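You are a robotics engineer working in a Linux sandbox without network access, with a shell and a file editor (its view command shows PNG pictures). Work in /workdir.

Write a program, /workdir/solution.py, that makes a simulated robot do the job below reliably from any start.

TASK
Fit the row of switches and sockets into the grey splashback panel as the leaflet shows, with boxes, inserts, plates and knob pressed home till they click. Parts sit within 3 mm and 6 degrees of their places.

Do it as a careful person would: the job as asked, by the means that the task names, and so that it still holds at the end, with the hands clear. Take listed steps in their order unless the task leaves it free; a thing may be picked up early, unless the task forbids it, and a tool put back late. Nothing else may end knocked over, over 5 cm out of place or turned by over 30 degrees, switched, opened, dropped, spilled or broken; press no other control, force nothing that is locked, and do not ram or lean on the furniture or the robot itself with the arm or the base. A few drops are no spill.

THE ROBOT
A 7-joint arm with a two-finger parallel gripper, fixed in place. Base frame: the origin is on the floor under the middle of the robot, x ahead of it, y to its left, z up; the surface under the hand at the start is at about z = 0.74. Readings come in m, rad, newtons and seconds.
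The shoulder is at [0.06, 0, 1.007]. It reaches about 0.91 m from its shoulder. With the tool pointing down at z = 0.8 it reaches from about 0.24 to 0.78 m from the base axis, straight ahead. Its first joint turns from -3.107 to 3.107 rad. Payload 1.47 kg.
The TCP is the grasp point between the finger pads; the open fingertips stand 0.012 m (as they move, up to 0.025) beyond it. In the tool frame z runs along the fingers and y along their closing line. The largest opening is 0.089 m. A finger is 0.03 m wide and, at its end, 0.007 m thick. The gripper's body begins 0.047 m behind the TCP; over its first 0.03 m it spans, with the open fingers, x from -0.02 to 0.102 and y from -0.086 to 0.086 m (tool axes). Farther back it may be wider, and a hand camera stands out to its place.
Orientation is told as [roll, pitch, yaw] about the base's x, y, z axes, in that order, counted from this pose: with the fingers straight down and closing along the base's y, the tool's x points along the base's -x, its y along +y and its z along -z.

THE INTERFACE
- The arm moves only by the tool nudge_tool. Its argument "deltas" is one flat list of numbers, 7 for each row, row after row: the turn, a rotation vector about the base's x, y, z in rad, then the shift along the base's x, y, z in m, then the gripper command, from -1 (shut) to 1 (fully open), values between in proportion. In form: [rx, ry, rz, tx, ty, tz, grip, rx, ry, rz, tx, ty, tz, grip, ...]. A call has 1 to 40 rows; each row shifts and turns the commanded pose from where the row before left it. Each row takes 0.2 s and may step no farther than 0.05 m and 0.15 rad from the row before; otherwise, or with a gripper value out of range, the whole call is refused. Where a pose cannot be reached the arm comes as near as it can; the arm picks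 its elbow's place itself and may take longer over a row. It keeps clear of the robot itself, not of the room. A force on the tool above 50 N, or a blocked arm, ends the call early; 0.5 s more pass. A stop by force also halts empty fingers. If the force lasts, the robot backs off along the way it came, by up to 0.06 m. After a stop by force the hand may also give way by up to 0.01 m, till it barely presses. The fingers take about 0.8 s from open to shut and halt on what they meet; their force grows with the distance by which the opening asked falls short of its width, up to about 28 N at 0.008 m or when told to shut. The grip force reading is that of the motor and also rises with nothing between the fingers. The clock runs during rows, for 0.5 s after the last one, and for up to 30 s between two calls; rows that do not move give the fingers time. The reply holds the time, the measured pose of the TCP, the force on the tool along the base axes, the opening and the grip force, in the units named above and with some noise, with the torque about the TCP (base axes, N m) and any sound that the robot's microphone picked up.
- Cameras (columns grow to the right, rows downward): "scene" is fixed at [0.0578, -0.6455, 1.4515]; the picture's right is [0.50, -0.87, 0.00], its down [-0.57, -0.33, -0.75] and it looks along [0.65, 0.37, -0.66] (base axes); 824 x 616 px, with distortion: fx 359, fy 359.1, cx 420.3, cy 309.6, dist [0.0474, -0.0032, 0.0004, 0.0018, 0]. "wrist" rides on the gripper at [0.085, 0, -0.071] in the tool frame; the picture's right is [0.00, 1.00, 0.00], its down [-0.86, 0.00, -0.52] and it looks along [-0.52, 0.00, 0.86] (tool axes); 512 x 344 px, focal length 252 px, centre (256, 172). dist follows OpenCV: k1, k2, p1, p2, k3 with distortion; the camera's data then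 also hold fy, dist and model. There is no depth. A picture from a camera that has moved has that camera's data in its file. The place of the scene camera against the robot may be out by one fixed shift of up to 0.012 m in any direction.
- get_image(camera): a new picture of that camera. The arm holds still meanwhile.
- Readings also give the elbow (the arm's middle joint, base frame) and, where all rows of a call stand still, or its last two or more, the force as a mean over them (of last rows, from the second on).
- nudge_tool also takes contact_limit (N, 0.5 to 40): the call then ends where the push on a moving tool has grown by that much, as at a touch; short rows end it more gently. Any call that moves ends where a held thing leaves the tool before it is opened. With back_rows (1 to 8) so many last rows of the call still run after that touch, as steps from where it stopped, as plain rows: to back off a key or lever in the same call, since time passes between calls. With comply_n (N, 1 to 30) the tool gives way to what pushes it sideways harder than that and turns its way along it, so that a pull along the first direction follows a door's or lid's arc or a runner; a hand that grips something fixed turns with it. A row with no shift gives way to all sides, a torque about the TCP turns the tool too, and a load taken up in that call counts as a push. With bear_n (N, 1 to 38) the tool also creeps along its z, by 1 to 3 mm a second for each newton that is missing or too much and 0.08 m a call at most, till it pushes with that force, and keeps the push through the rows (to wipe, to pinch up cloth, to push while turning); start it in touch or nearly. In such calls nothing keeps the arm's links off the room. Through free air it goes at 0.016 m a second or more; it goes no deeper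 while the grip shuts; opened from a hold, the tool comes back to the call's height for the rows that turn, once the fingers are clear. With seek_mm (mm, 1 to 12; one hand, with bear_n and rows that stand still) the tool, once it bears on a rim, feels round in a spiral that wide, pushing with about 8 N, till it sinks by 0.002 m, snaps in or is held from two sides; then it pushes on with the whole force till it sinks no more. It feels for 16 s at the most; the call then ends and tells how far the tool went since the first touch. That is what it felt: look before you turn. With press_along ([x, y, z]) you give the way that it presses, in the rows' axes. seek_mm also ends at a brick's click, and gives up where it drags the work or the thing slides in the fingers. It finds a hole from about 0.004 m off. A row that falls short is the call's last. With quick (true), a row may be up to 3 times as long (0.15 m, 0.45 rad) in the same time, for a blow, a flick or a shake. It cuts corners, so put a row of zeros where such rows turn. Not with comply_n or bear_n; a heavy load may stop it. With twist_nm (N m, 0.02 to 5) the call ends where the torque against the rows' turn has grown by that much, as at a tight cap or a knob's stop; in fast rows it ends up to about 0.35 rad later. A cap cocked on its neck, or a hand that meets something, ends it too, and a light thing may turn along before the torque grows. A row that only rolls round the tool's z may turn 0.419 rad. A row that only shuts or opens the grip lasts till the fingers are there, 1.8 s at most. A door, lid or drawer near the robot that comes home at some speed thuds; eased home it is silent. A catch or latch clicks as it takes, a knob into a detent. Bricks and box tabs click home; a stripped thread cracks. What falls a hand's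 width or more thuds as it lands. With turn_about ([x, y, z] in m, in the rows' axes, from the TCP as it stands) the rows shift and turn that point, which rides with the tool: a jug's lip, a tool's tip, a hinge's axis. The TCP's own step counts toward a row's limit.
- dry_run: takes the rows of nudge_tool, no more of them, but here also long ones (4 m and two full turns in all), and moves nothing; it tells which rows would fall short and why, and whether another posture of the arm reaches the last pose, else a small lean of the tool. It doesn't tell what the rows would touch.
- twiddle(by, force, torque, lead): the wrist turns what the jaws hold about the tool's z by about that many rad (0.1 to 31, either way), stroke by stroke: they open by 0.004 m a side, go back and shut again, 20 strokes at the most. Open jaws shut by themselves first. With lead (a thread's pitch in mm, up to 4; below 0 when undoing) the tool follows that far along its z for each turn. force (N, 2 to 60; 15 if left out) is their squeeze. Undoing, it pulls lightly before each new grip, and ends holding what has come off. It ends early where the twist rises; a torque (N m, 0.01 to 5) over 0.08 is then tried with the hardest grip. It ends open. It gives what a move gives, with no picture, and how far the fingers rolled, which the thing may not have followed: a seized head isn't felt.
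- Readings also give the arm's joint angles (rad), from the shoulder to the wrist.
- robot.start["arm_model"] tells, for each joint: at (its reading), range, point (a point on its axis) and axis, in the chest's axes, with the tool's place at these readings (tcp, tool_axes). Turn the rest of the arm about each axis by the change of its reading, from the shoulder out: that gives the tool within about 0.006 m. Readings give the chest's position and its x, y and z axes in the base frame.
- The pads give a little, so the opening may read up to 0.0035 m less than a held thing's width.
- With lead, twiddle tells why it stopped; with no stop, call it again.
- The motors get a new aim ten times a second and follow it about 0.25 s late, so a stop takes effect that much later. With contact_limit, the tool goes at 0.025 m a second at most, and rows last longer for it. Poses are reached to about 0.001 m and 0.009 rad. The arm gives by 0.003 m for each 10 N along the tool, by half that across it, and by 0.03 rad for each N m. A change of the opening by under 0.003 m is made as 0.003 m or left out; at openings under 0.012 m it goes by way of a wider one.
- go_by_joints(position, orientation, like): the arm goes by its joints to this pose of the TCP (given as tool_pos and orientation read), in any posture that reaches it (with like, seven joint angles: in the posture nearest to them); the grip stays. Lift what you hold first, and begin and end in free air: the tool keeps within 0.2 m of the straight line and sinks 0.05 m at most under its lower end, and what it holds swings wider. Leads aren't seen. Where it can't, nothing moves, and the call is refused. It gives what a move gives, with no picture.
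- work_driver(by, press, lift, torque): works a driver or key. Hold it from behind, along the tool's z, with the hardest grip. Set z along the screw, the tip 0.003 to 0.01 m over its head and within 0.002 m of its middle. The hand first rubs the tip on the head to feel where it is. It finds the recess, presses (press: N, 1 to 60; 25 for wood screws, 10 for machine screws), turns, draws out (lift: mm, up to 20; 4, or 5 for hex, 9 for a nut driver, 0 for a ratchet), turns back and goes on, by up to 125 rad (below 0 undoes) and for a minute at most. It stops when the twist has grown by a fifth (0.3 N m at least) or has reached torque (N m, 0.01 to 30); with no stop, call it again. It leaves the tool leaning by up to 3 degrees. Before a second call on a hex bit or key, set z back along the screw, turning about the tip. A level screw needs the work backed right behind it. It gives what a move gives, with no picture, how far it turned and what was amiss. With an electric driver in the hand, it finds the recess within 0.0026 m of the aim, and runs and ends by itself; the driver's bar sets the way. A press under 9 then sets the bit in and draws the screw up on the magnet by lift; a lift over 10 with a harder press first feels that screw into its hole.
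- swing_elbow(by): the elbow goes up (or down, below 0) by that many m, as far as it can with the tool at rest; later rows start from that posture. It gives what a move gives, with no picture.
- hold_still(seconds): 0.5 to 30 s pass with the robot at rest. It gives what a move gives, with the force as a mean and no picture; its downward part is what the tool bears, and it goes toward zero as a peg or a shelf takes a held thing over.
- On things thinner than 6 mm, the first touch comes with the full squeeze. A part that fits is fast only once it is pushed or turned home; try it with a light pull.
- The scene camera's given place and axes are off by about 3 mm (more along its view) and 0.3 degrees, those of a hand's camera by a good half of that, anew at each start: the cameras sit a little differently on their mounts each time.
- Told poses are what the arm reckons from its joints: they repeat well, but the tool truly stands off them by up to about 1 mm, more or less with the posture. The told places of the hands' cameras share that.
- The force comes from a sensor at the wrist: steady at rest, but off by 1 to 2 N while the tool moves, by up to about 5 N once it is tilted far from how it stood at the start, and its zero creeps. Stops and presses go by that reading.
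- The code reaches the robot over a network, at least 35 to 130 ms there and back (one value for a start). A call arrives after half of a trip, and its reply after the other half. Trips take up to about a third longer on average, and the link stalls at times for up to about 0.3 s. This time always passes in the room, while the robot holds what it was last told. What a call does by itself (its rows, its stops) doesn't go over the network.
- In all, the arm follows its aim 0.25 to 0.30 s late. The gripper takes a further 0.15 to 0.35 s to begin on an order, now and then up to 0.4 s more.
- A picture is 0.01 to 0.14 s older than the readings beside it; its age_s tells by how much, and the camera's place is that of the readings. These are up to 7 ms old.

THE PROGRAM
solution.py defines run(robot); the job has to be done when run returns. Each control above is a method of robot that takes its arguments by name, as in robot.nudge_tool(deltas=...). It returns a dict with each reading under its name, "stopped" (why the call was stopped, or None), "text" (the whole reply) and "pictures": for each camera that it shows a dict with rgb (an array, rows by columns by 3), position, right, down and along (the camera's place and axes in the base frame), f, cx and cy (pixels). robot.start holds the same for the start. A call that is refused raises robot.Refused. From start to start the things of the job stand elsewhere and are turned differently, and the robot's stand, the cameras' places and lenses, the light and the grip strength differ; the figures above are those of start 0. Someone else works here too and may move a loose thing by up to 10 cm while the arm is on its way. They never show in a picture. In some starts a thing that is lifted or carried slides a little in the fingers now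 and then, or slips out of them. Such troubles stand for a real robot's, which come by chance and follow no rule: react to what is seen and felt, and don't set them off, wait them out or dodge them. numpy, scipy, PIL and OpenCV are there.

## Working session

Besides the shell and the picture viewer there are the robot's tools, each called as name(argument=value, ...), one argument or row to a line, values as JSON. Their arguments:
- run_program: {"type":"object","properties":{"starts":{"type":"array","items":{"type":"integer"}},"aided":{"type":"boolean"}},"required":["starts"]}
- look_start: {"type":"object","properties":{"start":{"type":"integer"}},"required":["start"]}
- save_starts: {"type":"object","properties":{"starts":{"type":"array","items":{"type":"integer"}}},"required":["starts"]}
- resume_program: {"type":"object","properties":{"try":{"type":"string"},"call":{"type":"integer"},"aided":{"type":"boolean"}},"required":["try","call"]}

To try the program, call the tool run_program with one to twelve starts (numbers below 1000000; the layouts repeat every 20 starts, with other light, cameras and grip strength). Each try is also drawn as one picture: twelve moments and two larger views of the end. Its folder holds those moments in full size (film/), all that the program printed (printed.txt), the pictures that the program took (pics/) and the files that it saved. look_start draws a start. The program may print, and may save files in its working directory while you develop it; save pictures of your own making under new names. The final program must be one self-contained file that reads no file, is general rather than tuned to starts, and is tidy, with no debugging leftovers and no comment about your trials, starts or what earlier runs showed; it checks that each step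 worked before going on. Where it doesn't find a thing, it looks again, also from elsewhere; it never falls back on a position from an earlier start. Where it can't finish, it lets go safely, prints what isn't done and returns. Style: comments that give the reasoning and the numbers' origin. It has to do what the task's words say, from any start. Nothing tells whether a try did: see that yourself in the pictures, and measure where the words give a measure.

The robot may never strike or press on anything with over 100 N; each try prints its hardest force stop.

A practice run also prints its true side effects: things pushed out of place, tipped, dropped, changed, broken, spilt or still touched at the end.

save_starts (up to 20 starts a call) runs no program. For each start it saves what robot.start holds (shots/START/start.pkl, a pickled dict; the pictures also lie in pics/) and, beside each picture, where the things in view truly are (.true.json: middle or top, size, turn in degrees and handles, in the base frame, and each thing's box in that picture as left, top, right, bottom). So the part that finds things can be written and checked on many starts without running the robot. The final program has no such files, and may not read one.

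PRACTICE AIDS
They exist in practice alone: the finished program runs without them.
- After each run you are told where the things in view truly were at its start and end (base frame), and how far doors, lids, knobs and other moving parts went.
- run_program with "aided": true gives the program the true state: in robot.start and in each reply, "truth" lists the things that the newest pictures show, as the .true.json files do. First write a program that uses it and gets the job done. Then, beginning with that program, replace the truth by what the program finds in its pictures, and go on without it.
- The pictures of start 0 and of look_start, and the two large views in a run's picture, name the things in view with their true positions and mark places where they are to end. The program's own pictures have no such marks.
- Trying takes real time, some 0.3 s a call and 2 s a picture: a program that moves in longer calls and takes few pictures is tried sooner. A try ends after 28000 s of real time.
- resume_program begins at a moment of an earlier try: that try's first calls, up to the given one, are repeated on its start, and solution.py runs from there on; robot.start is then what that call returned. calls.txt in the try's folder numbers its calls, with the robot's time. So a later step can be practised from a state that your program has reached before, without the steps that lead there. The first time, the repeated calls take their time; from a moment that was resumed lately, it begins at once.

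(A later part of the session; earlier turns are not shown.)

```bash
cd /workdir; cat src/20_parts.py src/30_vision.py
```

```text
# ---------------------------------------------------------------------------------------------
# The parts.  Sizes are those of the kit (standard 71 mm pitch, 68 mm holes, 55 mm plates).
# A part's origin is the middle of its underside; fitted, its x runs along the row to the right.
# ---------------------------------------------------------------------------------------------
TABLE = 0.74
PANEL_HEIGHT = 0.057        # a 12 mm board on 45 mm battens
PITCH = 0.071
SLOTS = PITCH * np.array([-1.5, -0.5, 0.5, 1.5])

# Mixes of R, G, B that are higher on a thing than round it.
WHITE, DARK = (0.0, 0.3, 0.7), (-0.3, -0.4, -0.3)
RED, GREEN, BLUE = (1.0, -1.0, 0.0), (-1.0, 1.0, 0.0), (-1.0, 0.0, 1.0)
METAL, BRASS = (-0.7, 0.0, 1.0), (1.0, 0.0, -1.0)


def flat_distance(q, half):
    """From points to a circle or rectangle round the origin; below zero inside it."""
    if np.isscalar(half):
        return np.hypot(q[..., 0], q[..., 1]) - half
    x, y = np.abs(q[..., 0]) - half[0], np.abs(q[..., 1]) - half[1]
    return np.hypot(np.maximum(x, 0), np.maximum(y, 0)) + np.minimum(np.maximum(x, y), 0)


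def ground_grid(centre, span, cell, z):
    ticks = cell * np.arange(-int(span / cell), int(span / cell) + 1)
    return np.stack(np.meshgrid(centre[0] + ticks, centre[1] + ticks, [z]), -1)[:, :, 0]


class Outline:
    """The upright wall of a solid (or of a hole in it), as points with outward normals."""

    def __init__(self, half, foot, top, mix, hole=False, x=0.0, slope=0.0, spacing=0.004):
        self.half, self.top, self.mix, self.hole = half, top, mix, hole
        self.middle = np.array([x, 0.0, 0.0])
        if np.isscalar(half):
            angles = np.linspace(0, 2 * np.pi, max(int(2 * np.pi * half / spacing), 32), False)
            normals = np.c_[np.cos(angles), np.sin(angles)]
            points = half * normals
        else:
            points, normals = [], []
            for n in np.array([[1, 0], [0, 1], [-1, 0], [0, -1]]):
                t = n[::-1]
                length = abs(t @ half) - 0.003          # corners are blurred: keep off them
                for s in np.linspace(-length, length, int(2 * length / spacing) + 1):
                    points.append(n * half + s * t)
                    normals.append(n)
        self.feet = np.c_[points, np.full(len(points), foot)] + self.middle
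        self.tops = np.c_[self.feet[:, :2], top + slope * self.feet[:, 1]]
        self.normals = np.c_[np.array(normals) * (-1 if hole else 1), np.zeros(len(points))]

    def distance(self, q):
        return flat_distance(q - self.middle, self.half) * (-1 if self.hole else 1)


class Face:
    """The marks on a part's top, which tell what it is and which way round it lies: spots of
    (x, y, radius or half sides) in which `mix` is high, within `half` of the middle."""

    def __init__(self, half, z, mix, spots):
        grid = ground_grid((0, 0), 0.028, 0.0015, z).reshape(-1, 3)
        self.points, self.mix = grid[flat_distance(grid, half) < 0], mix
        gap = np.min([flat_distance(self.points - [x, y, 0], size) for x, y, size in spots], 0)
        self.pattern = np.clip(0.5 - gap / 0.004, 0, 1)     # soft, as the pictures are


# How a part is fitted.  It is gripped over `width` with the fingertips `tips` above its
# underside, which they must leave free for what it goes into.  That underside may land on the rim
# of its place at height `rim` above the bench, is past that at `caught`, is let go at `release`
# and ends up at `seat`.  It is pressed home, fingers `spread` apart, on a face `pad` above it.
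Fit = namedtuple("Fit", "width tips rim caught release seat spread pad")


class Kind:
    """What is known of a kind of part.  `half` is its radius or its half sides, `colour` the
    class of its top, `ways` how many of its four quarter turns fit its place."""

    def __init__(self, name, half, height, colour, outlines, face=None, ways=4, fit=None, of=None):
        self.name, self.half, self.height, self.fit = name, half, height, fit
        self.face_up, self.face_down = of or self, of is not None
        self.colour, self.outlines, self.face, self.ways = colour, outlines, face, ways
        self.tiers = [(half, height)]       # the upright prisms that it fills
        self.round = np.isscalar(half)
        self.repeats = np.pi / 2 if self.round or half[0] == half[1] else np.pi


def insert_kind(colour, mix, top, marks=None):
    face = marks and Face((0.018, 0.018), 0.036, *marks)
    kind = Kind(colour + " insert", (0.035, 0.035), 0.036 if marks else 0.052, colour,
                [Outline((0.0207, 0.0207), 0.0265, top, mix),
                 Outline((0.0349, 0.0349), 0.0246, 0.026, METAL)], face, 2 if marks else 4,
                Fit(0.0415, 0.028, 0.059, 0.053, 0.0365, 0.035, 0.0 if marks else 0.015, 0.0362))
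    kind.tiers = [(kind.half, 0.027), ((0.021, 0.021), 0.036), (0.004, kind.height)]
    return kind


def plate_kind(name, top, face, ways, slope=0.0, rim=0.0713, spread=0.0):
    return Kind(name + " plate", (0.0275, 0.0275), top + 0.0275 * slope, "white",
                [Outline((0.0274, 0.0274), 0.0005, top, WHITE, slope=slope)], face, ways,
                Fit(0.055, 0.0065, rim, 0.0699, 0.0653, 0.064, spread, top))


def pair(x, radius):
    return [(-x, 0.0, radius), (x, 0.0, radius)]


PANEL = Kind("panel", (0.18, 0.07), PANEL_HEIGHT, "slate",
             [Outline((0.18, 0.07), 0.045, PANEL_HEIGHT, BLUE, spacing=0.008)]
             + [Outline(0.0337, 0.045, PANEL_HEIGHT, BLUE, hole=True, x=x, spacing=0.006)
                for x in SLOTS])
BOX = Kind("box", 0.035, 0.037, "orange", [Outline(0.035, 0.036, 0.037, RED)],
           fit=Fit(0.0695, 0.022, 0.057, 0.025, 0.023, 0.0217, 0.0, 0.0035))
# Held by its rim a box swings at a touch, and let fall askew it can slip right through its hole.
# So it is fitted from inside: fingertips on its floor, knuckles spread against its mouth.  These
# are the openings with which the fingers go in, at which they halt, and that is asked of them.
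BOX_ENTRY, BOX_HOLD, BOX_SPREAD = 0.024, 0.0325, 0.04
INSERTS = [insert_kind("red", RED, 0.036, (WHITE, [(0.0, 0.0, (0.0135, 0.0063))])),
           insert_kind("blue", BLUE, 0.036),
           insert_kind("black", DARK, 0.035, (BRASS, pair(0.0095, 0.004))),
           insert_kind("green", GREEN, 0.035, (WHITE, pair(0.012, 0.005)))]
FRAME = Kind("cover frame", (0.1475, 0.041), 0.012, "white",
             [Outline((0.1477, 0.0412), 0.001, 0.012, WHITE, spacing=0.008)]
             + [Outline((0.028, 0.028), 0.004, 0.012, WHITE, hole=True, x=x, spacing=0.008)
                for x in SLOTS], ways=2,
             fit=Fit(0.015, 0.0075, 0.072, 0.068, 0.0655, 0.057, 0.0, 0.012))
PLATES = [plate_kind("rocker", 0.0138, Face((0.024, 0.024), 0.0135, RED,
                                            [(0.0, -0.02, (0.006, 0.0015))]), 1, slope=0.045),
          plate_kind("dimmer", 0.0125, Face((0.023, 0.023), 0.0125, DARK, [(0.0, 0.0, 0.004)]), 4,
                     rim=0.08, spread=0.015),
          plate_kind("socket", 0.0153, Face(0.014, 0.0085, DARK, pair(0.0095, 0.0025)), 2),
          plate_kind("aerial", 0.0153, Face((0.023, 0.023), 0.0153, DARK, pair(0.012, 0.0063)), 2)]
KNOB = Kind("knob", 0.016, 0.015, "white", [Outline(0.0158, 0.0005, 0.014, WHITE)],
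            fit=Fit(0.0315, 0.003, 0.087, 0.084, 0.0783, 0.077, 0.0, 0.0148))
# From close by the knob's wall mirrors the bench, and only its top disc has clear edges.
CLOSE_UP = {KNOB: Kind("knob", 0.016, 0.015, "white", [Outline(0.0145, 0.0145, 0.015, WHITE)])}


def face_down(kind, width, outlines, colour="white", face=None):
    """How a part looks and is gripped after a fall has turned it over."""
    return Kind("upturned " + kind.name, kind.half, outlines[0].top, colour, outlines, face,
                fit=kind.fit._replace(width=width, tips=0.003), of=kind)


# An insert then shows its dark body and is gripped by its metal plate, a plate shows its hollow,
# the frame its skirt and the knob its hole.
HOLLOW = [spot for side in (-0.018, 0.018)
          for spot in ((side, 0.0, (0.003, 0.021)), (0.0, side, (0.021, 0.003)))]
FACE_DOWN = {
    **{kind: face_down(kind, 0.07, [Outline(0.0265, 0.0115, 0.036, DARK),
                                    Outline((0.0349, 0.0349), 0.01, 0.0114, METAL)], "black")
       for kind in INSERTS},
    **{kind: face_down(kind, 0.055, [Outline((0.0274, 0.0274), 0.0005, top, WHITE)],
                       face=Face((0.026, 0.026), top, DARK, HOLLOW))
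       for kind in PLATES for top in [kind.outlines[0].top]},
    FRAME: face_down(FRAME, 0.015, [
        FRAME.outlines[0],
        Outline((0.1427, 0.0362), 0.0115, 0.012, WHITE, hole=True, spacing=0.008),
        *[Outline((0.0285, 0.0285), 0.0, 0.008, WHITE, hole=True, x=x, spacing=0.008)
          for x in SLOTS]]),
    KNOB: face_down(KNOB, 0.0315, KNOB.outlines,
                    face=Face(0.011, 0.015, DARK, [(0.0, 0.0, 0.003)]))}
# The leaflet is an A3 sheet on a stand.  All that lies behind it counts as part of it.
LEAFLET = Kind("leaflet", (0.22, 0.16), 0.005, "white", [])
LEAFLET_SLOPE = np.radians(60)


class Thing:
    """A part of some kind at some pose."""

    def __init__(self, kind, p, R):
        self.kind, self.p, self.R = kind, np.array(p, float), R
        self.visible = 0.0      # the share of its outline that the last picture showed,
        self.match = 0.0        # the share of that which lay on an edge,
        self.likeness = 0.0     # and how like this kind its top looked

    @property
    def score(self):
        return self.match * min(self.likeness / 0.7, 1.0) * (0.8 + 0.2 * self.visible)

    @property
    def yaw(self):
        return np.arctan2(self.R[1, 0], self.R[0, 0])

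    def world(self, points):
        return self.p + np.asarray(points) @ self.R.T

    def local(self, points):
        return (np.asarray(points) - self.p) @ self.R

    def moved(self, p, R):
        """Where it is when the frame that its pose is told in stands at p, R."""
        return Thing(self.kind, p + R @ self.p, R @ self.R)

    def seen_from(self, p, R):
        return Thing(self.kind, (self.p - p) @ R, R.T @ self.R)

    def ways_round(self, kind):
        """Parts of that kind in this outline, one for each quarter turn that looks different."""
        return [Thing(kind, self.p, self.R @ rot_z(quarter * np.pi / 2))
                for quarter in range(4 // kind.ways if kind.face else 1)]

    def corners(self, z=0.0):
        half = np.ones(2) * self.kind.half
        count = 2 + int(half[0] / 0.02)
        return self.world([(x, y, z) for x in np.linspace(-half[0], half[0], count)
                           for y in (-half[1], 0.0, half[1])])

    def distance(self, points):
        """From points to this thing and all under it; below zero inside."""
        q, distances = self.local(points), []
        for half, height in self.kind.tiers:
            flat, above = flat_distance(q, half), q[..., 2] - height
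            distances.append(np.where(above > 0, np.hypot(np.maximum(flat, 0), above), flat))
        return np.min(distances, 0)


# ---------------------------------------------------------------------------------------------
# Seeing.  Colour only proposes places; a part counts as found where its outline fits the edges.
# ---------------------------------------------------------------------------------------------
BENCH_TINT = np.array([1.13, 1.0, 0.84])    # the bench's colour where the white parts are neutral
KNOB_HOLE = 0.65            # a knob this like its own underside, with the hole, lies upside down


def sample(image, uv):
    flat = np.asarray(uv, np.float32).reshape(-1, 2)
    pad = np.zeros((512 - len(flat) % 512, 2), np.float32)  # remap wants a modest 2-D map
    out = cv2.remap(image, np.vstack([flat, pad]).reshape(-1, 512, 2), None, cv2.INTER_LINEAR,
                    borderMode=cv2.BORDER_CONSTANT)
    channels = image.shape[2:]
    return out.reshape(-1, *channels)[:len(flat)].reshape(np.shape(uv)[:-1] + channels)


def bench_colour(rgb):
    """The median of the brownish pixels."""
    pixels = cv2.GaussianBlur(rgb.astype(np.float32), (0, 0), 1.5)[::3, ::3].reshape(-1, 3) + 1
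    warmth = pixels[:, 0] / pixels[:, 2]
    brown = (warmth > 1.17) & (warmth < 1.8) & (pixels[:, 1] > 30) & (pixels[:, 1] > pixels[:, 2])
    return np.median(pixels[brown] if brown.sum() > 200 else pixels, axis=0)


def white_balance(pictures):
    """The gains that give the bench in these pictures its true tint."""
    colours = np.array([bench_colour(picture["rgb"]) for picture in pictures])
    return BENCH_TINT / np.median(colours / colours[:, 1:2], axis=0)


def screened(points, eye, screen):
    """Which of the points a thing hides from an eye above it."""
    rise = (screen.p[2] + screen.kind.height - points[..., 2]) / (eye[2] - points[..., 2])
    return (rise > 0) & np.any([screen.distance(points + (share * rise)[..., None] * (eye - points))
                                < 0.001 for share in (0.33, 0.66, 0.98)], axis=0)


class View:
    """A picture of the hand camera, with the camera's pose and the fingers masked out."""

    def __init__(self, picture, tool, opening, gains, mount):
        self.picture = picture
        self.f = picture["f"]
        self.centre = np.array([picture["cx"], picture["cy"]]) - 0.5    # counted to pixel middles
        self.set_mount(mount)
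        rgb = picture["rgb"].astype(np.float32) * np.float32(gains)
        self.rgb = cv2.GaussianBlur(rgb / np.float32(bench_colour(rgb)[1]), (0, 0), 0.7)
        self.level = cv2.GaussianBlur(self.rgb.mean(2), (0, 0), 3) + 0.15
        self.channels = cv2.split(cv2.GaussianBlur(self.rgb, (0, 0), 1.0) + 0.03)
        self.mixes = {}
        self.tool, self.opening, self.between_fingers = tool, opening, False
        self.clear = np.zeros(rgb.shape[:2], np.float32)
        self.clear[3:-3, 3:-3] = 1.0
        half, tip = opening / 2, tip_length(opening)
        pad = [(half, tip), (half + 0.007, tip), (half, tip - 0.04), (half + 0.015, tip - 0.04)]
        link = [(half - 0.002, tip - 0.038), (half + 0.015, tip - 0.038), (half + 0.04, -0.055),
                (max(half - 0.02, 0), -0.055)]
        for side in (-1, 1):
            for profile in (pad, link):
                corners = np.array([(x, side * y, z) for y, z in profile for x in (-0.015, 0.015)])
                self.clear *= 1 - self.patch(tool[0] + corners @ tool[1].T)
        self.clear = cv2.erode(self.clear, np.ones((7, 7), np.uint8))

    def show_between_fingers(self):
        """For a held part: the camera looks between the pads, so they hide nothing there."""
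        self.between_fingers = True

    def set_mount(self, mount):
        """Corrects the told pose by a shift and a turn in the camera's own axes."""
        axes = np.array([self.picture[k] for k in ("right", "down", "along")]).T
        self.at = self.picture["position"] + axes @ mount[:3]
        self.axes = axes @ rot(mount[3:])

    def project(self, points):
        q = (points - self.at) @ self.axes
        return self.centre + self.f * q[..., :2] / np.maximum(q[..., 2:], 1e-3)

    def patch(self, points):
        """1 on the pixels that a convex body with these corners covers."""
        hull = cv2.convexHull(np.round(self.project(points)).astype(np.int32))
        return cv2.fillConvexPoly(np.zeros_like(self.clear), hull, 1.0)

    def slopes(self, points):
        """Pixels moved per metre of each point's shift: an array (..., 2, 3)."""
        q = (points - self.at) @ self.axes
        depth = np.maximum(q[..., 2], 1e-3)[..., None, None]
        return self.f / depth * (self.axes.T[:2] - q[..., :2, None] / depth * self.axes.T[2])

    def sees(self, points, screens=()):
        seen = sample(self.clear, self.project(points)) > 0.9
        if self.between_fingers:
            q = (points - self.tool[0]) @ self.tool[1]
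            seen |= (np.abs(q[..., 1]) < self.opening / 2 + 0.002) & (np.abs(q[..., 0]) < 0.03)
        for screen in screens:
            seen &= ~screened(points, self.at, screen)
        return seen

    def mix(self, weights):
        """A colour mix and its gradient, the latter relative to the brightness thereabouts."""
        if weights not in self.mixes:
            image = self.rgb @ np.float32(weights)
            soft = cv2.GaussianBlur(image, (0, 0), 0.9)
            gradient = np.dstack([cv2.Sobel(soft, -1, 1, 0), cv2.Sobel(soft, -1, 0, 1)])
            self.mixes[weights] = image, gradient / (8 * self.level[..., None])
        return self.mixes[weights]

    def colour_class(self, name):
        """1 where a pixel has that colour.  The bounds lie about midway between the classes."""
        r, g, b = self.channels
        neutral = (b > 0.84 * r) & (b < 1.2 * r)
        found = {"orange": (r > 1.9 * g) & (b < 0.72 * g + 0.03),
                 "red": (r > 1.6 * g) & (b > 0.75 * g),
                 "blue": (b > 1.8 * r) & (b > 1.3 * g),
                 "green": (g > 1.35 * r) & (g > 1.15 * b),
                 "black": neutral & (g < 0.85),
                 "white": neutral & (g > 0.9),
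                 "grey": neutral,
                 "slate": (b > 1.03 * r) & (b < 1.7 * r)}[name]
        return found * self.clear

    def rim(self, thing, outline):
        """The outline as seen from here.  A wall that faces the camera shows its foot and, if it
        looks wide enough, its top; any other only its top.  Gives these points, their numbers
        on the outline and their outward normals in the picture."""
        tops, feet = thing.world(outline.tops), thing.world(outline.feet)
        normals = outline.normals @ thing.R.T
        sight = self.at - tops
        facing = np.sum(normals * sight, 1)
        slopes = self.slopes(tops)
        along = np.einsum("nij,nj->ni", slopes, np.cross(thing.R[:, 2], normals))
        across = along[:, ::-1] * [1, -1] / np.linalg.norm(along, axis=1)[:, None]
        across *= np.sign(np.einsum("ni,nij,nj->n", across, slopes, normals))[:, None]
        width = np.einsum("ni,nij,nj->n", across, slopes, feet - tops)
        show_top, show_foot = (facing < 0) | (width > 3), facing > 0
        if outline.hole and np.isscalar(outline.half):      # at its sides the near rim hides it
            show_foot = facing > 0.5 * np.linalg.norm(sight[:, :2], axis=1)
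        numbers = np.r_[np.flatnonzero(show_top), np.flatnonzero(show_foot)]
        return np.vstack([tops[show_top], feet[show_foot]]), numbers, across[numbers]

    def edges(self, thing, reach, screens=()):
        """For each visible outline point: the point, the pixels it moves outward per metre, the
        way to the nearest strong edge (within about `reach` pixels), that edge's strength and
        the point's number."""
        found = [(np.zeros((0, 3)), np.zeros((0, 3)), np.zeros(0), np.zeros(0), np.zeros(0))]
        steps = np.arange(-reach - 1.5, reach + 1.6, 0.5)
        for i, outline in enumerate(thing.kind.outlines):
            points, numbers, across = self.rim(thing, outline)
            keep = self.sees(points, screens)
            if not keep.any():
                continue
            points, across = points[keep], across[keep]
            uv = self.project(points)
            grid = uv[:, None] + steps[None, :, None] * across[:, None]
            side = across[:, None, ::-1] * [1, -1]
            profile = sum(sample(self.mix(outline.mix)[0], grid + s * side) for s in (-1, 0, 1)) / 3
            drop = (profile[:, :-2] - profile[:, 2:]) / sample(self.level, uv)[:, None]
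            inner = drop[:, 1:-1]
            peaks = (inner >= drop[:, :-2]) & (inner >= drop[:, 2:])
            k = np.argmax(inner * peaks * np.exp(-0.5 * (steps[2:-2] / reach) ** 2), axis=1)
            rows = np.arange(len(k))
            before, best, after = (drop[rows, k + j] for j in range(3))
            shift = 0.5 * (before - after) / np.minimum(before - 2 * best + after, -1e-6)
            found.append((points, np.einsum("ni,nij->nj", across, self.slopes(points)),
                          steps[2:-2][k] + 0.5 * np.clip(shift, -1, 1), best * peaks[rows, k],
                          1000 * i + numbers[keep]))
        return [np.concatenate(column) for column in zip(*found)]

    def fit(self, thing, freedom=None, screens=(), reaches=(4, 3, 2, 1.5, 1.5), others=()):
        """Moves the thing onto the edges of this view and any `others`.  `freedom` is how far it
        may plausibly be off along and about its own axes; by default it lies flat at its height."""
        if freedom is None:
            freedom = (0.01, 0.01, 0, 0, 0, 0 if thing.kind.round else 0.2)
        freedom, moved = np.array(freedom), np.zeros(6)
        for reach in reaches:
            found = [view.edges(thing, reach, screens) for view in (self, *others)]
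            points, slopes, gaps, strengths, _ = map(np.concatenate, zip(*found))
            numbers = np.concatenate([edges[4] + i / len(found) for i, edges in enumerate(found)])
            A = np.c_[slopes @ thing.R, np.cross(points - thing.p, slopes) @ thing.R] * freedom
            step = robust_step(A, gaps, strengths, reach, moved)
            moved += step
            thing.p = thing.p + thing.R @ (freedom * step)[:3]
            thing.R = thing.R @ rot((freedom * step)[3:])
        good = (np.abs(gaps - A @ step) < 0.9) & (strengths > 0.025)
        total = len(found) * sum(len(outline.tops) for outline in thing.kind.outlines)
        thing.visible = len(set(numbers)) / total
        thing.match = (len(set(numbers[good])) / max(len(set(numbers)), 1)
                       * min(thing.visible / 0.6, 1))
        return thing

    def likeness(self, thing, screens=()):
        """How well the thing's top shows its marks (a correlation), or else its plain colour."""
        face, top = thing.kind.face, thing.kind.outlines[0]
        if (thing.kind is KNOB
                and self.likeness(Thing(FACE_DOWN[KNOB], thing.p, thing.R)) > KNOB_HOLE):
            return 0.0
        if face is None:
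            inside = (top.tops - top.middle) * [0.8, 0.8, 1]
            if np.max(top.half) > 0.1:
                inside = top.tops - 0.006 * top.normals
            points = thing.world(inside)
            points = points[self.sees(points, screens)]
            shown = sample(self.colour_class(thing.kind.colour), self.project(points))
            return shown.mean() if len(points) > 4 else 0.0
        points = thing.world(face.points)
        seen = self.sees(points, screens)
        if face.pattern[seen].sum() < 0.7 * face.pattern.sum():
            return 0.0
        uv = self.project(points[seen])
        both = np.c_[sample(self.mix(face.mix)[0], uv) / sample(self.level, uv).mean(),
                     face.pattern[seen]]
        shading = np.c_[face.points[seen, :2], np.ones(len(uv))]
        shown, pattern = (both - shading @ np.linalg.lstsq(shading, both, rcond=None)[0]).T
        grain = len(uv) * 0.01 ** 2                         # keeps a blank face from scoring
        return shown @ pattern / np.sqrt((shown @ shown + grain) * (pattern @ pattern))

    def place_near(self, kind, p, yaws, span, screens=()):
        """The best pose of a flat-lying part within `span` of p, by the gradient on its outline."""
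        cell = max(1.3 * np.linalg.norm(p - self.at) / self.f, 0.001)
        shifts = ground_grid((0, 0), span, cell, 0.0).reshape(-1, 3)
        best, best_score = None, -np.inf
        for yaw in yaws:
            thing, score = Thing(kind, p, rot_z(yaw)), 0.0
            for outline in kind.outlines:
                points, _, across = self.rim(thing, outline)
                uv = self.project(points + shifts[:, None])
                gradient = sample(self.mix(outline.mix)[1], uv)
                drop = -np.sum(gradient * across, -1)
                vote = drop * np.abs(drop) / (np.sum(gradient ** 2, -1) + 0.03 ** 2)
                score = score + (vote * sample(self.clear, uv)) @ self.sees(points, screens)
            if score.max() > best_score:
                best, best_score = Thing(kind, p + shifts[score.argmax()], thing.R), score.max()
        return best

    def proposals(self, kind, centre, span, z, yaws):
        """Poses round `centre` where a patch of the kind's colour and shape lies, best first."""
        shape = kind.outlines[0]
        cell = np.clip(np.max(shape.half) / 8, 0.002, 0.005)
        ground = ground_grid(centre, span, cell, z)
        uv = self.project(ground + shape.top * UP)
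        patch, seen = sample(self.colour_class(kind.colour), uv), sample(self.clear, uv)
        around = ground_grid((0, 0), np.linalg.norm(shape.half) + 0.025, cell, 0.0)
        scores = []
        for yaw in yaws:
            gap = np.max([o.distance(around @ rot_z(yaw)) for o in kind.outlines
                          if o is shape or o.hole], axis=0)
            inside, outside = np.float32(gap < 0), np.float32((gap > 0.007) & (gap < 0.018))
            scores.append(cv2.filter2D(patch, -1, inside)
                          / np.maximum(cv2.filter2D(seen, -1, inside), 0.7 * inside.sum())
                          - 0.7 * cv2.filter2D(patch, -1, outside / outside.sum()))
        score = cv2.GaussianBlur(np.max(scores, 0), (0, 0), 1)
        peaks = (score > 0.3) & (score >= cv2.dilate(score, np.ones((11, 11), np.uint8)))
        best = np.argsort(-score[peaks])[:16]
        return zip(ground[peaks][best], yaws[np.argmax(scores, 0)[peaks][best]])

    def identify(self, rough, kinds, screens=()):
        """Which of these kinds, and which way round, a fitted outline is."""
        options = [way for kind in kinds for way in rough.ways_round(kind)]
        thing = self.fit(max(options, key=lambda t: self.likeness(t, screens)), screens=screens)
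        thing.likeness = self.likeness(thing, screens)
        return thing

    def find(self, kinds, centre, span, z, screens=()):
        """The parts of these kinds, which share an outline, that lie flat at height z round
        `centre`, best first."""
        shape = kinds[-1]
        step = 0.01 / np.max(shape.half)
        yaws = np.zeros(1) if shape.round else np.arange(0, shape.repeats, step)
        tries = [0.0] if shape.round else step * np.linspace(-1, 1, 9)
        things = []
        for p, yaw in self.proposals(shape, centre, span, z, yaws):
            rough = self.fit(self.place_near(shape, p, yaw + tries, 0.012, screens), None, screens)
            if rough.match < 0.3:
                continue
            thing = self.identify(rough, kinds, screens)
            if thing.match > 0.4 and thing.likeness > 0.3:
                things.append(thing)
        things.sort(key=lambda t: -t.match)
        return [t for i, t in enumerate(things) if all(u.distance(t.p) > 0 for u in things[:i])]


def edge_weights(gaps, strengths, reach):
    """One over the variance (0.4 pixels each) for clear edges, less for faint and stray ones."""
    return np.clip(strengths / 0.05, 0, 1) ** 2 / 0.4 ** 2 / (1 + (gaps / (0.35 * reach)) ** 2) ** 2


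def robust_step(A, gaps, strengths, reach, so_far):
    """Reweighted least squares, for unknowns scaled to a spread of one about their start."""
    step = np.zeros(len(so_far))
    for _ in range(4):
        weighted = A.T * edge_weights(gaps - A @ step, strengths, reach)
        step = np.linalg.solve(weighted @ A + np.eye(len(step)), weighted @ gaps - so_far)
    return step
```

```bash
cd /workdir; python3 - <<'P'
from PIL import Image
ns=[368,374,393,399,415,421,430,436]
ims=[Image.open(f'runs/119_start423/pics/{n:03d}_wrist.png').convert('RGB') for n in ns]
W,H=ims[0].size
m=Image.new('RGB',(W*2,H*4))
for i,im in enumerate(ims): m.paste(im,((i%2)*W,(i//2)*H))
m.save('tmp/m.png')
P
cat tmp/dev.py; cat tmp/e60.py; cat src/50_handle.py
```

```text
# ------------------------------------------------------------------ dev harness
import pickle,time,traceback,functools
np.set_printoptions(precision=1,suppress=True,linewidth=200)
_L=open('log.txt','w'); _D={'n':0,'calls':0,'truth':None,'job':None,'t':0}
def _f(x):
    if isinstance(x,(float,np.floating)): return '%.4f'%x
    return str(x)
def log(*a): print('[%d|%.0f]'%(_D['calls'],_D['t']),*map(_f,a),file=_L,flush=True)
_print=print
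def print(*a,**k):
    _print(*a,**k)
    if 'file' not in k: log('PRINT',*a)
class _Robot:
    def __init__(s,r): s._r=r; s.start=r.start; s.Refused=r.Refused
    def __getattr__(s,name):
        f=getattr(s._r,name)
        def g(**k):
            r=f(**k); _D['calls']+=1; _D['t']=r.get('t',_D['t'])
            if 'truth' in r: _D['truth']=r['truth']
            st=r.get('stopped')
            if st and 'changed by as much' not in st: log('STOPPED',name,st[:230])
            if r.get('heard') and r['heard']!='snap': log('heard',r['heard'])
            if 'short' in r['text'] and not st: log('TEXT',r['text'].split('chest axes')[-1].split('\n',1)[-1][:400].replace('\n',' / '))
            if name=='get_image':
                j=_D['job']; _D['n']+=1; a=j.arm; who=[f.name for f in traceback.extract_stack()[:-1] if f.name not in('look','w','look_down')][-1]
                pickle.dump(dict(pic=r['pictures'][k['camera']],truth=r.get('truth'),reply={k:v for k,v in a.reply.items() if k not in('truth','pictures')},tag=who,mount=j.mount,gains=j.gains,panel=j.panel and (j.panel.p,j.panel.R),held=j.held and (j.held.kind.name,j.held.p,j.held.R),fitted=[(t.kind.name,t.p) for t in j.fitted]),open('d_%03d_%s.pkl'%(_D['n'],who),'wb'))
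            return r
        return g
def _true(thing):
    key=thing.kind.face_up.name.split(); T=[t for t in _D['truth'] or [] if key[0] in t['name'] and key[-1] in t['name']]
    if not T: return None
    return min(T,key=lambda t:np.linalg.norm(t['centre']-thing.p))
def _err(thing):
    t=_true(thing)
    if t is None: return 'no truth'
    e=np.array(t['centre'])-thing.world([0,0,thing.kind.height/2])
    return 'true-est %s yaw %.1f tilt %s'%(_D['job'].panel.R.T@e*1e3,0 if thing.kind.round else np.degrees(wrap(np.radians(t['yaw'])-thing.yaw,2*np.pi/thing.kind.ways)),t['tilt'])
def _after(cls,name,fn):
    f=getattr(cls,name)
    def w(self,*a,**k):
        t0=time.time(); before=self.held if hasattr(self,'held') else None
        try: r=f(self,*a,**k)
        except Trouble as e: log('TROUBLE in',name,e); raise
        fn(self,r,a,before,time.time()-t0); return r
    setattr(cls,name,w)
def _mp(s,r,a,b,dt):
    log('panel',s.panel.p*1e3,'yaw',s.panel.yaw,'mount',s.mount*1e3,'gains',np.round(s.gains,3)*100,'%.0fs'%dt)
_after(Fitter,'measure_panel',_mp)
def _sv(s,r,a,b,dt):
    log('survey %.0fs'%dt,[(t.kind.name[:5],round(float(t.score),2)) for t in s.loose])
_after(Fitter,'survey',_sv)
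def _ap(s,r,a,b,dt):
    if not r: log('approach',a[0].kind.name,'NOT THERE'); return
    t,g=r; c=to_polar(g.p,g.R)
    log('approach #%d'%_D['n'],t.kind.name,'score %.2f'%t.score,_err(t),'r %.2f lean %.2f twist %.2f'%(c[1],np.hypot(c[3],c[4]),c[5]),'open %.0f'%(g.opening*1e3),'upright' if g.upright else 'RELOCATE','%.1fs'%dt)
_after(Fitter,'approach',_ap)
_after(Fitter,'grip',lambda s,r,a,b,dt:log('  grip %.1f'%(s.arm.opening*1e3),'F',s.arm.force,'q',np.array(s.arm.reply['joint angles'])))
def _mh(s,r,a,b,dt):
    t=s.held.moved(s.arm.p,s.arm.R)
    log('  held #%d'%_D['n'],r,'shift',(s.held.p-b.p)*1e3,'turn',turn_between(b.R,s.held.R)*1e3,_err(t),'open %.1f'%(s.arm.opening*1e3))
_after(Fitter,'measure_held',_mh)
def _li(s,r,a,b,dt):
    t=(s.held or b).moved(s.arm.p,s.arm.R); log('  lower',r,a[0].local(t.p)*1e3,'F',s.arm.force)
_after(Fitter,'lower_in',_li)
_after(Fitter,'press_home',lambda s,r,a,b,dt:log('  pressed',a[0].kind.name,_err(a[0])))
_after(Fitter,'set_down',lambda s,r,a,b,dt:log('  set down at',s.panel.local(r)*1e3,'polar',to_polar(s.arm.p,s.arm.R),'q',np.array(s.arm.reply['joint angles']),'F',s.arm.force))
import io,os
_KINDS={k.name:k for k in [BOX,FRAME,KNOB,PANEL,LEAFLET,*INSERTS,*PLATES,*FACE_DOWN.values()]}
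def _pack(x):
    if isinstance(x,Thing): return ('THING',x.kind.name,{k:_pack(v) for k,v in x.__dict__.items() if k!='kind'})
    if isinstance(x,list): return [_pack(y) for y in x]
    if isinstance(x,dict): return {k.name:v for k,v in x.items()}
    return x
def _unpack(x):
    if isinstance(x,tuple) and len(x)==3 and isinstance(x[0],str) and x[0]=='THING':
        t=Thing(_KINDS[x[1]],np.zeros(3),np.eye(3)); t.__dict__.update({k:_unpack(v) for k,v in x[2].items()}); return t
    if isinstance(x,list): return [_unpack(y) for y in x]
    if isinstance(x,dict): return {_KINDS[k]:v for k,v in x.items()}
    return x
def _snap(s,why):
    n=_D['calls']; pickle.dump(({k:_pack(v) for k,v in s.__dict__.items() if k not in('robot','arm')},s.arm.aim,s.arm.grip,s.arm.clicks),open('s_%04d.pkl'%n,'wb')); log('SNAP',n,why)
def _before(cls,name,fn):
    f=getattr(cls,name)
    def w(self,*a,**k): fn(self,a); return f(self,*a,**k)
    setattr(cls,name,w)
_before(Fitter,'fit_part',lambda s,a:_snap(s,'fit_part '+a[0].kind.name))
_RESUME=None
def _st(*a): pass
_init=Fitter.__init__
def _i(s,robot):
    _D['job']=s; _init(s,robot)
    if _RESUME:
        import glob
        st,s.arm.aim,s.arm.grip,*c=pickle.load(open(glob.glob('/workdir/runs/%s*/s_%04d.pkl'%_RESUME)[0],'rb')); s.arm.clicks=c[0] if c else sum(f[1]!='cover frame' for f in st['fitted'])
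        s.__dict__.update({k:_unpack(v) for k,v in st.items()}); _D['calls']=_RESUME[1]
Fitter.__init__=_i
_run=run
def run(robot):
    t0=time.time()
    try: _run(_Robot(robot))
    except Exception: log(traceback.format_exc()); raise
    j=_D['job']; bad=[]
    if j.panel: j.look_down(azimuth(j.panel.p),radius(j.panel.p))
    if _D['truth']:
        L=[t for t in _D['truth'] if t['name']=='leaflet']
        if L and j.leaflet: log('leaflet est-true',j.panel.R.T@(j.leaflet.p-L[0]['centre'])*1e3,'yaw',np.degrees(wrap(j.leaflet.yaw-np.radians(L[0]['yaw']),np.pi)))
        for step in [STEPS[8:]]:
            for kind,x in step:
                g=Thing(kind,j.panel.world([x,0,kind.fit.seat]),j.panel.R); t=_true(g); log('final',kind.name,_err(g),t and t['foot_top_z'])
                if t is None or np.linalg.norm(t['centre']-g.world([0,0,kind.height/2]))>0.0026 or t['tilt']>1 or (not kind.round and abs(wrap(np.radians(t['yaw'])-g.yaw,2*np.pi/kind.ways))>.05): bad.append(kind.name)
    log('RESULT','fitted',len(j.fitted),'clicks',j.arm.clicks,'bad',bad,'real %.0fs'%(time.time()-t0))

_do_job=Fitter.do_job
def _dj(s):
    if s.panel is None: return _do_job(s)
    for kind,x in STEPS[len(s.fitted):]: s.persist(s.fit_part,Thing(kind,s.panel.world([x,0.0,kind.fit.seat]),s.panel.R))
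Fitter.do_job=_dj

def _dj2(s):
    s.arm.aim = s.arm.p, s.arm.R
    s.arm.grip = 1.0
    kind, x = STEPS[9]
    goal = Thing(kind, s.panel.world([x, 0.0, kind.fit.seat]), s.panel.R)
    try:
        s.persist(s.fit_part, goal)
    except Trouble as e:
        log('T', e)
    s.look()
    for t in _D['truth']:
        log({k: v for k, v in t.items() if k in ("name", "centre", "yaw", "tilt")})
Fitter.do_job = _dj2
# ---------------------------------------------------------------------------------------------
# Gripping.  A part is fitted from an upright grip.  One that lies out of reach of that, or too
# near something else, is first taken with a leaning or off-centre grip and laid on a free spot.
# ---------------------------------------------------------------------------------------------
HOVER = 0.09                # the last look at a part is from this far above its grip
TURNING = -0.5              # gripped with this lean, camera down, a part can be stood on its edge
Grasp = namedtuple("Grasp", "p R width opening upright inside")


class Handler(Bench):
    def fitting_axes(self, held, goal):
        """Of the tool's axes that bring a held part to `goal`, the least twisted."""
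        if held.kind.round:
            level = rot(np.cross(held.R[:, 2], -UP))        # undoes a tilt in the fingers
            options = [tool_axes(self.panel.yaw + np.pi / 2) @ level]
        else:
            options = [goal.R @ rot_z(2 * np.pi * way / held.kind.ways) @ held.R.T
                       for way in range(held.kind.ways)]
        return min(options, key=lambda R: twist_of(goal.p, R))

    def grip_pose(self, thing, width, heading, lean, shift):
        """Where the pads cover the part's middle (moved by `shift`) with their lowest corner at
        the height that the kind allows.  Heading and lean count in the part's own axes."""
        kind, R = thing.kind, tool_axes(heading, lean)
        low = kind.fit.tips if lean == 0 or kind in INSERTS else kind.fit.tips / 2 + 0.001
        depth = kind.outlines[-1 if kind.face_down else 0].top - low
        slope, side = np.tan(abs(lean)) + 1e-6, 1.0 if lean >= 0 else -1.0
        inward = (min(depth / slope, 0.03 * np.cos(lean)) - depth * slope) / 2
        corner = (shift - side * inward) * unit(heading) + low * UP
        return thing.world(corner - R @ [-side * 0.015, 0.0, tip_length(width)]), thing.R @ R

    def grips(self, thing, upright):
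        """The grips to choose from: width, heading, skew from square, lean and shift."""
        kind, width = thing.kind, thing.kind.fit.width
        if kind.round:
            headings = azimuth(thing.p) - thing.yaw + np.arange(-11, 12) / 4
            skews, shifts = [0.0], [0.0, 0.007, -0.007]
        else:
            headings = np.arange(np.pi / 2, 2.4 * np.pi, kind.repeats)
            skews, shifts = [0.0, 0.15, -0.15, 0.3, -0.3], [0.0, 0.007, -0.007, 0.014, -0.014]
        if upright:
            return product([BOX_HOLD if kind is BOX else width], headings, [0.0], [0.0],
                           shifts[:1 if kind is BOX else 3])
        grips = list(product([width], headings, skews, np.arange(-5, 8) * 0.14, shifts))
        if kind.face_up is FRAME:       # where its middle bar is not free, the jaws just span it
            grips += product([0.0824], [0.0, np.pi], [0.0], [0.0], [0.0])
        return grips

    def plan_grasp(self, thing, goal=None):
        """The best free grip on a part, or None; without a `goal`, one just to move it."""
        kind = thing.kind
        obstacles = [o for o in self.obstacles(but=thing) if o.distance(thing.p) < 0.25]
        for upright in (True, False) if goal else (False,):
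            best, least, inside = None, np.inf, upright and kind is BOX
            for width, heading, skew, lean, shift in self.grips(thing, upright):
                p, R = self.grip_pose(thing, width, heading + skew, lean, shift)
                if inside:
                    p = thing.world((kind.fit.pad + tip_length(BOX_ENTRY)) * UP)
                cost = (2 * np.arccos(min(-R[2, 2], 1.0)) + 4 * abs(skew) + 60 * abs(shift)
                        + 0.2 * twist_of(p, R) + 4 * (kind.face_down and lean > TURNING)
                        + 2 * (width > kind.fit.width))
                if cost > least or not (reachable(p, R) and reachable(p + 0.07 * UP, R)):
                    continue
                if upright:
                    twist = twist_of(goal.p, self.fitting_axes(thing.seen_from(p, R), goal))
                    if twist > TWIST_LIMIT - 0.3:
                        continue
                    cost += 0.2 * twist
                if goal:    # the part should not be hidden behind the panel in the last look at it
                    cost += 1.5 * np.mean(screened(thing.corners(), p + HOVER * UP + R @ CAMERA_AT,
                                                   self.panel))
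                for play in [0.0] if inside else [0.016, 0.008]:
                    opening = min(width + play, MAX_OPENING)
                    points = p + hand_points(opening) @ R.T
                    room = min([0.012] + [o.distance(points).min() for o in obstacles])
                    total = cost + 120 * (0.012 - room) + 75 * (0.016 - play)
                    if (room > 0.002 and total < least and points[:, 2].min() > TABLE - 0.004
                            and points[-40:, 2].min() > TABLE + 0.012):
                        least = total
                        best = Grasp(p, R, width, BOX_ENTRY if inside else opening, upright, inside)
            if best:
                return best
        return None

    def drag(self, path, heading, turn=0.0):
        """Drags a part along `path`, which lies on its top, with the shut fingers."""
        arm = self.arm
        arm.set_opening(0.0)
        self.travel(path[0] + (0.062 + tip_length(0.0)) * UP, tool_axes(heading - turn / 2))
        if not arm.feel_down(0.07, step=0.004) and abs(arm.tip_height - path[0][2]) < 0.009:
            arm.bear([np.zeros(6)] * 2 + [np.r_[turn * UP / len(path), step]
                                          for step in np.diff(path, axis=0)], 4.0)
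        arm.rise(0.065, step=0.02)

    def make_room(self, thing):
        """Drags a part that cannot be gripped where it lies a little way into the open."""
        obstacles, top = self.obstacles(but=thing), thing.kind.outlines[0].top * UP
        ways = [np.linspace(0, 0.04, 11)[:, None] * unit(a) for a in np.arange(0, 2 * np.pi, 0.3)]

        def merit(way):
            room = [self.clearance(thing.corners() + shift, obstacles) for shift in way[1:]]
            return min(room) + room[-1] - 0.1 * self.off_ground(thing.p + way[-1])

        way = max(ways, key=merit)
        self.drag(thing.p + top + way, azimuth(thing.p))
        thing.p = thing.p + way[-1]

    def approach(self, thing, goal):
        """Goes over a part and looks at it again, until the grip suits what is seen.  Gives the
        part and the grip, or None if it is not there."""
        grasp = self.plan_grasp(thing, goal)
        for _ in range(4):
            if grasp is None:
                self.make_room(thing)
                self.look_around(thing.p)
                return None
            self.arm.set_opening(MAX_OPENING)
            self.travel(grasp.p + HOVER * UP, grasp.R)
            seen = [t for t in self.notice(self.look(), thing.p, 0.16) if t.kind is thing.kind]
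            if not seen:
                self.loose = [t for t in self.loose if t is not thing]
                return None
            thing = max(seen, key=lambda t: t.score - 3 * np.linalg.norm(t.p - thing.p))
            last, grasp = grasp, self.plan_grasp(thing, goal)
            if grasp and thing.score > 0.62 and np.linalg.norm(grasp.p - last.p) < 0.03:
                return thing, grasp
        self.loose.remove(thing)
        return None

    def grip(self, thing, grasp):
        """Lowers the fingers round or into the part, moves them onto it and checks the hold."""
        arm, name = self.arm, thing.kind.name
        arm.set_opening(grasp.opening)
        self.travel(grasp.p + 0.055 * (UP - grasp.R[2, 1] * grasp.R[:, 1]), grasp.R)
        if arm.line(grasp.p + 0.003 * grasp.inside * UP, step=0.005, contact_limit=6.0):
            if grasp.inside:
                arm.feel_down(0.006, step=0.002)
        if arm.p[2] > grasp.p[2] + 0.002:
            arm.rise(0.05)
            raise Trouble(f"the fingers met something on their way to the {name}")
        arm.set_opening(BOX_SPREAD if grasp.inside else 0.0)
        if abs(arm.opening - grasp.width) > 0.005:
            wider = max(grasp.opening, arm.opening + 0.006)
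            arm.set_opening(grasp.opening if grasp.inside else wider)
            arm.rise(0.05)
            raise Trouble(f"the fingers did not take the {name} as they should")
        self.loose = [t for t in self.loose if t is not thing]
        # The fingers centre the part and square it up.
        held = thing.seen_from(arm.p, arm.R)
        held.p[1] = 0.0
        if grasp.inside:
            held.p[0] = 0.0
        if not thing.kind.round:
            side = max(*held.R.T[:2], *-held.R.T[:2], key=lambda axis: axis[1])
            held.R = rot(np.cross(side, [0.0, 1.0, 0.0])) @ held.R
        self.held, self.hold = held, arm.opening

    def let_go(self):
        """Takes the fingers off the part and draws them back; gives the part."""
        arm = self.arm
        thing, self.held = self.held.moved(arm.p, arm.R), None
        inside = thing.kind is BOX and self.hold < 0.05
        arm.set_opening(BOX_ENTRY if inside else min(arm.opening + 0.008, MAX_OPENING))
        arm.line(arm.aim[0] - (0.045 if inside else 0.03) * arm.aim[1][:, 2], step=0.01)
        return thing

    def set_down(self, stances):
        """Lowers the held part onto the nearest spot with room round it for an upright grip, and
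        gives that spot.  `stances` are the tool's axes to choose from, as if straight ahead."""
        arm, held, obstacles, body = self.arm, self.held, self.obstacles(), self.body()
        half, here = np.ones(2) * held.kind.half, held.moved(arm.p, arm.R).p
        spine = (half[0] - half[1]) * np.linspace(-1, 1, 7)[:, None]    # for the long frame
        spots = ground_grid(self.panel.p, 0.7, 0.02, self.panel.p[2]).reshape(-1, 3)
        options = [(spot, rot_z(azimuth(spot)) @ stance) for spot in spots[~self.off_ground(spots)]
                   if radius(spot) < 0.69 for stance in stances]
        lines = np.array([spot + spine * at_height(R[:, 1], 0.0) for spot, R in options])
        room = np.min([o.distance(lines) for o in obstacles], (0, 2)) - half[1]
        cost = (np.linalg.norm(lines[:, 3] - here, axis=1) - 8 * np.minimum(room, 0.055)
                + 0.001 * (np.arange(len(options)) % len(stances)))
        cost[(room < 0.01) | self.off_ground(lines[:, 1:-1]).any(1)] = np.inf
        taken = []
        for i in np.argsort(cost)[:np.isfinite(cost).sum()]:
            spot, R = options[i]
            p = at_height(spot - R @ held.p, spot[2] - (body @ R[2]).min())
            if (not (reachable(p, R) and reachable(p + 0.07 * UP, R))
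                    or self.clearance(p + body @ R.T, obstacles) < 0.008
                    or any(np.linalg.norm(spot - other) < 0.09 for other in taken)):
                continue
            self.travel(p + 0.055 * UP, R)
            if arm.feel_down(0.045, step=0.005):
                arm.feel_down(0.04, limit=3.0)
            self.check_hold()
            log('  level', (arm.p[2] - p[2]) * 1e3)
            if arm.p[2] < p[2] + 0.008 or len(taken) == 3:
                self.last_seen[held.kind.face_up] = spot
                return spot
            taken.append(spot)          # it has landed on something
            arm.rise(0.02)
        raise Missing(f"there is no free spot for the {held.kind.name}")

    def lay_aside(self):
        """Puts the held part down level on a free spot.  One that is face down is stood on its
        edge instead, with the hand leaning sideways, and then pushed over onto its back."""
        arm, kind, up = self.arm, self.held.kind, self.held.R[:, 2]
        lean = np.arctan2(up[0], -up[2])
        turning = kind.face_down and lean < TURNING
        twists = [1.57, -1.57, 1.0, -1.0, 2.1, -2.1]
        if not turning:
            twists = [to_polar(*arm.aim)[5], 0.0, 0.4, -0.4, 0.8, -0.8, 1.2, -1.2, 1.57]
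        spot = self.set_down([tool_axes(twist, lean + turning * np.pi / 2) for twist in twists])
        thing = self.let_go()
        if turning:
            heading = np.arctan2(arm.R[1, 2], arm.R[0, 2])      # that is where its face looks
            top = spot + (2 * np.min(kind.half) - 0.014 + tip_length(0.0)) * UP
            arm.rise(0.08)
            arm.set_opening(0.0)
            self.travel(top + 0.04 * unit(heading) + 0.06 * UP, tool_axes(heading))
            arm.follow([(top + way * unit(heading), arm.aim[1]) for way in (0.04, -0.05)],
                       step=0.008)
            arm.rise(0.04)
        elif not kind.face_down:
            self.take_as_found(Thing(kind, spot, rot_z(thing.yaw)))

    def take_as_found(self, thing):
        thing.match = thing.likeness = thing.visible = 1.0
        self.loose.append(thing)

    def find_stray(self, kind, place, goal):
        """Looks from three sides for a part that has fallen or been knocked near `place`, at any
        slant and either side up; gives it, or None."""
        self.arm.set_opening(MAX_OPENING)
        az, r = azimuth(place), radius(place)
        stations = (((0.19, -0.04), (0.0, -0.14), (-0.19, -0.04)),
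                    ((0.13, -0.1), (0.0, 0.03), (-0.13, -0.1)))[self.surveys % 2]
        views = [self.look_down(az + aside / r, np.clip(r + out, 0.33, 0.68))
                 for aside, out in stations]
        for view in views:
            self.notice(view, place, 0.2)
            if self.leaflet:
                view.clear *= 1 - view.patch(self.leaflet.world(
                    [(x, y, 0.0) for x in (-0.215, 0.215) for y in (-0.152, 0.15)]))
        if kind is not FRAME and any(t.score > 0.85 for t in self.candidates(kind)):
            return None     # it plainly lies face up; only the frame looks alike on both sides
        known = [t for t in self.obstacles()
                 if t not in self.loose or (t.kind is not kind and t.score > SURE)]
        guesses = [thing for shape in (kind, FACE_DOWN.get(kind)) if shape
                   for thing in rough_poses(views, shape, place, known)]
        guesses += [thing for flat in self.candidates(kind) for thing in either_side_up(flat)]
        if goal:            # it may well have fallen onto its own place
            guesses += [view.place_near(kind, goal.p + 0.004 * UP, np.arange(0, kind.repeats, 0.05),
                                        0.02) for view in views]
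        stray = best_fit(views, guesses, self.panel)
        if stray is None:
            return None
        # From close by it shows better which side is up.
        az, r, height = azimuth(stray.p), radius(stray.p), stray.p[2] - TABLE + 0.14
        views = [self.look_down(az + aside / r, np.clip(r - 0.06, 0.3, 0.68), height)
                 for aside in (0.06, -0.06)]
        guesses = either_side_up(stray) + [t for t in guesses if stray.distance(t.p) < 0.01]
        self.loose = [t for t in self.loose if t in known or stray.distance(t.p) > 0.01]
        return best_fit(views, guesses, self.panel)

    def astray(self, kind):
        """Whether a part that has been seen is no longer known to lie flat and face up."""
        return kind in self.last_seen and not any(t.score > SURE for t in self.candidates(kind))

    def rescue(self, kind, goal=None):
        """Looks for a part where it was last seen.  Gives the part and a grip, or None if it is
        not there or now counts among the loose parts again."""
        stray, bench = self.find_stray(kind, self.last_seen.pop(kind), goal), self.panel.p[2]
        log('rescue', kind.name, stray and (stray.kind.name, round(stray.score, 2), self.panel.local(stray.p) * 1e3, np.degrees(np.arccos(min(stray.R[2, 2], 1))), _err(stray)))
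        if stray is None:
            return None
        if stray.kind is kind and stray.p[2] == bench:
            self.take_as_found(stray)
            return None
        self.last_seen[kind] = stray.p
        grasp = self.plan_grasp(stray, None if stray.kind.face_down else goal)
        log('  grasp', grasp and (to_polar(grasp.p, grasp.R), grasp.opening * 1e3, grasp.upright))
        if grasp is None:
            self.make_room(stray)
        return grasp and (stray, grasp)

    def fetch(self, goal):
        """Ends with a part of the goal's kind in an upright grip."""
        kind, lost_at, detours = goal.kind, None, [0.0, -0.2, 0.2]
        for _ in range(24):
            candidates = self.candidates(kind)[:self.still_wanted(kind)]
            if self.astray(kind):
                lost_at = self.last_seen[kind] if lost_at is None else lost_at
                found = self.rescue(kind, goal)
            elif candidates:
                # Of the boxes, take the one nearest to the robot: that makes room for the others.
                found = self.approach(min(candidates, key=lambda t: radius(t.p) - t.score), goal)
            elif detours:
                detour = detours.pop() * goal.R[:, 0]       # it may have rolled along the bench
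                if lost_at is not None:
                    self.last_seen[kind] = lost_at + detour
                found = self.survey()
            else:
                break
            if found:
                self.grip(*found)
                if found[1].upright:
                    return
                self.lay_aside()
        raise Missing(f"the {kind.name} is not to be found")
```

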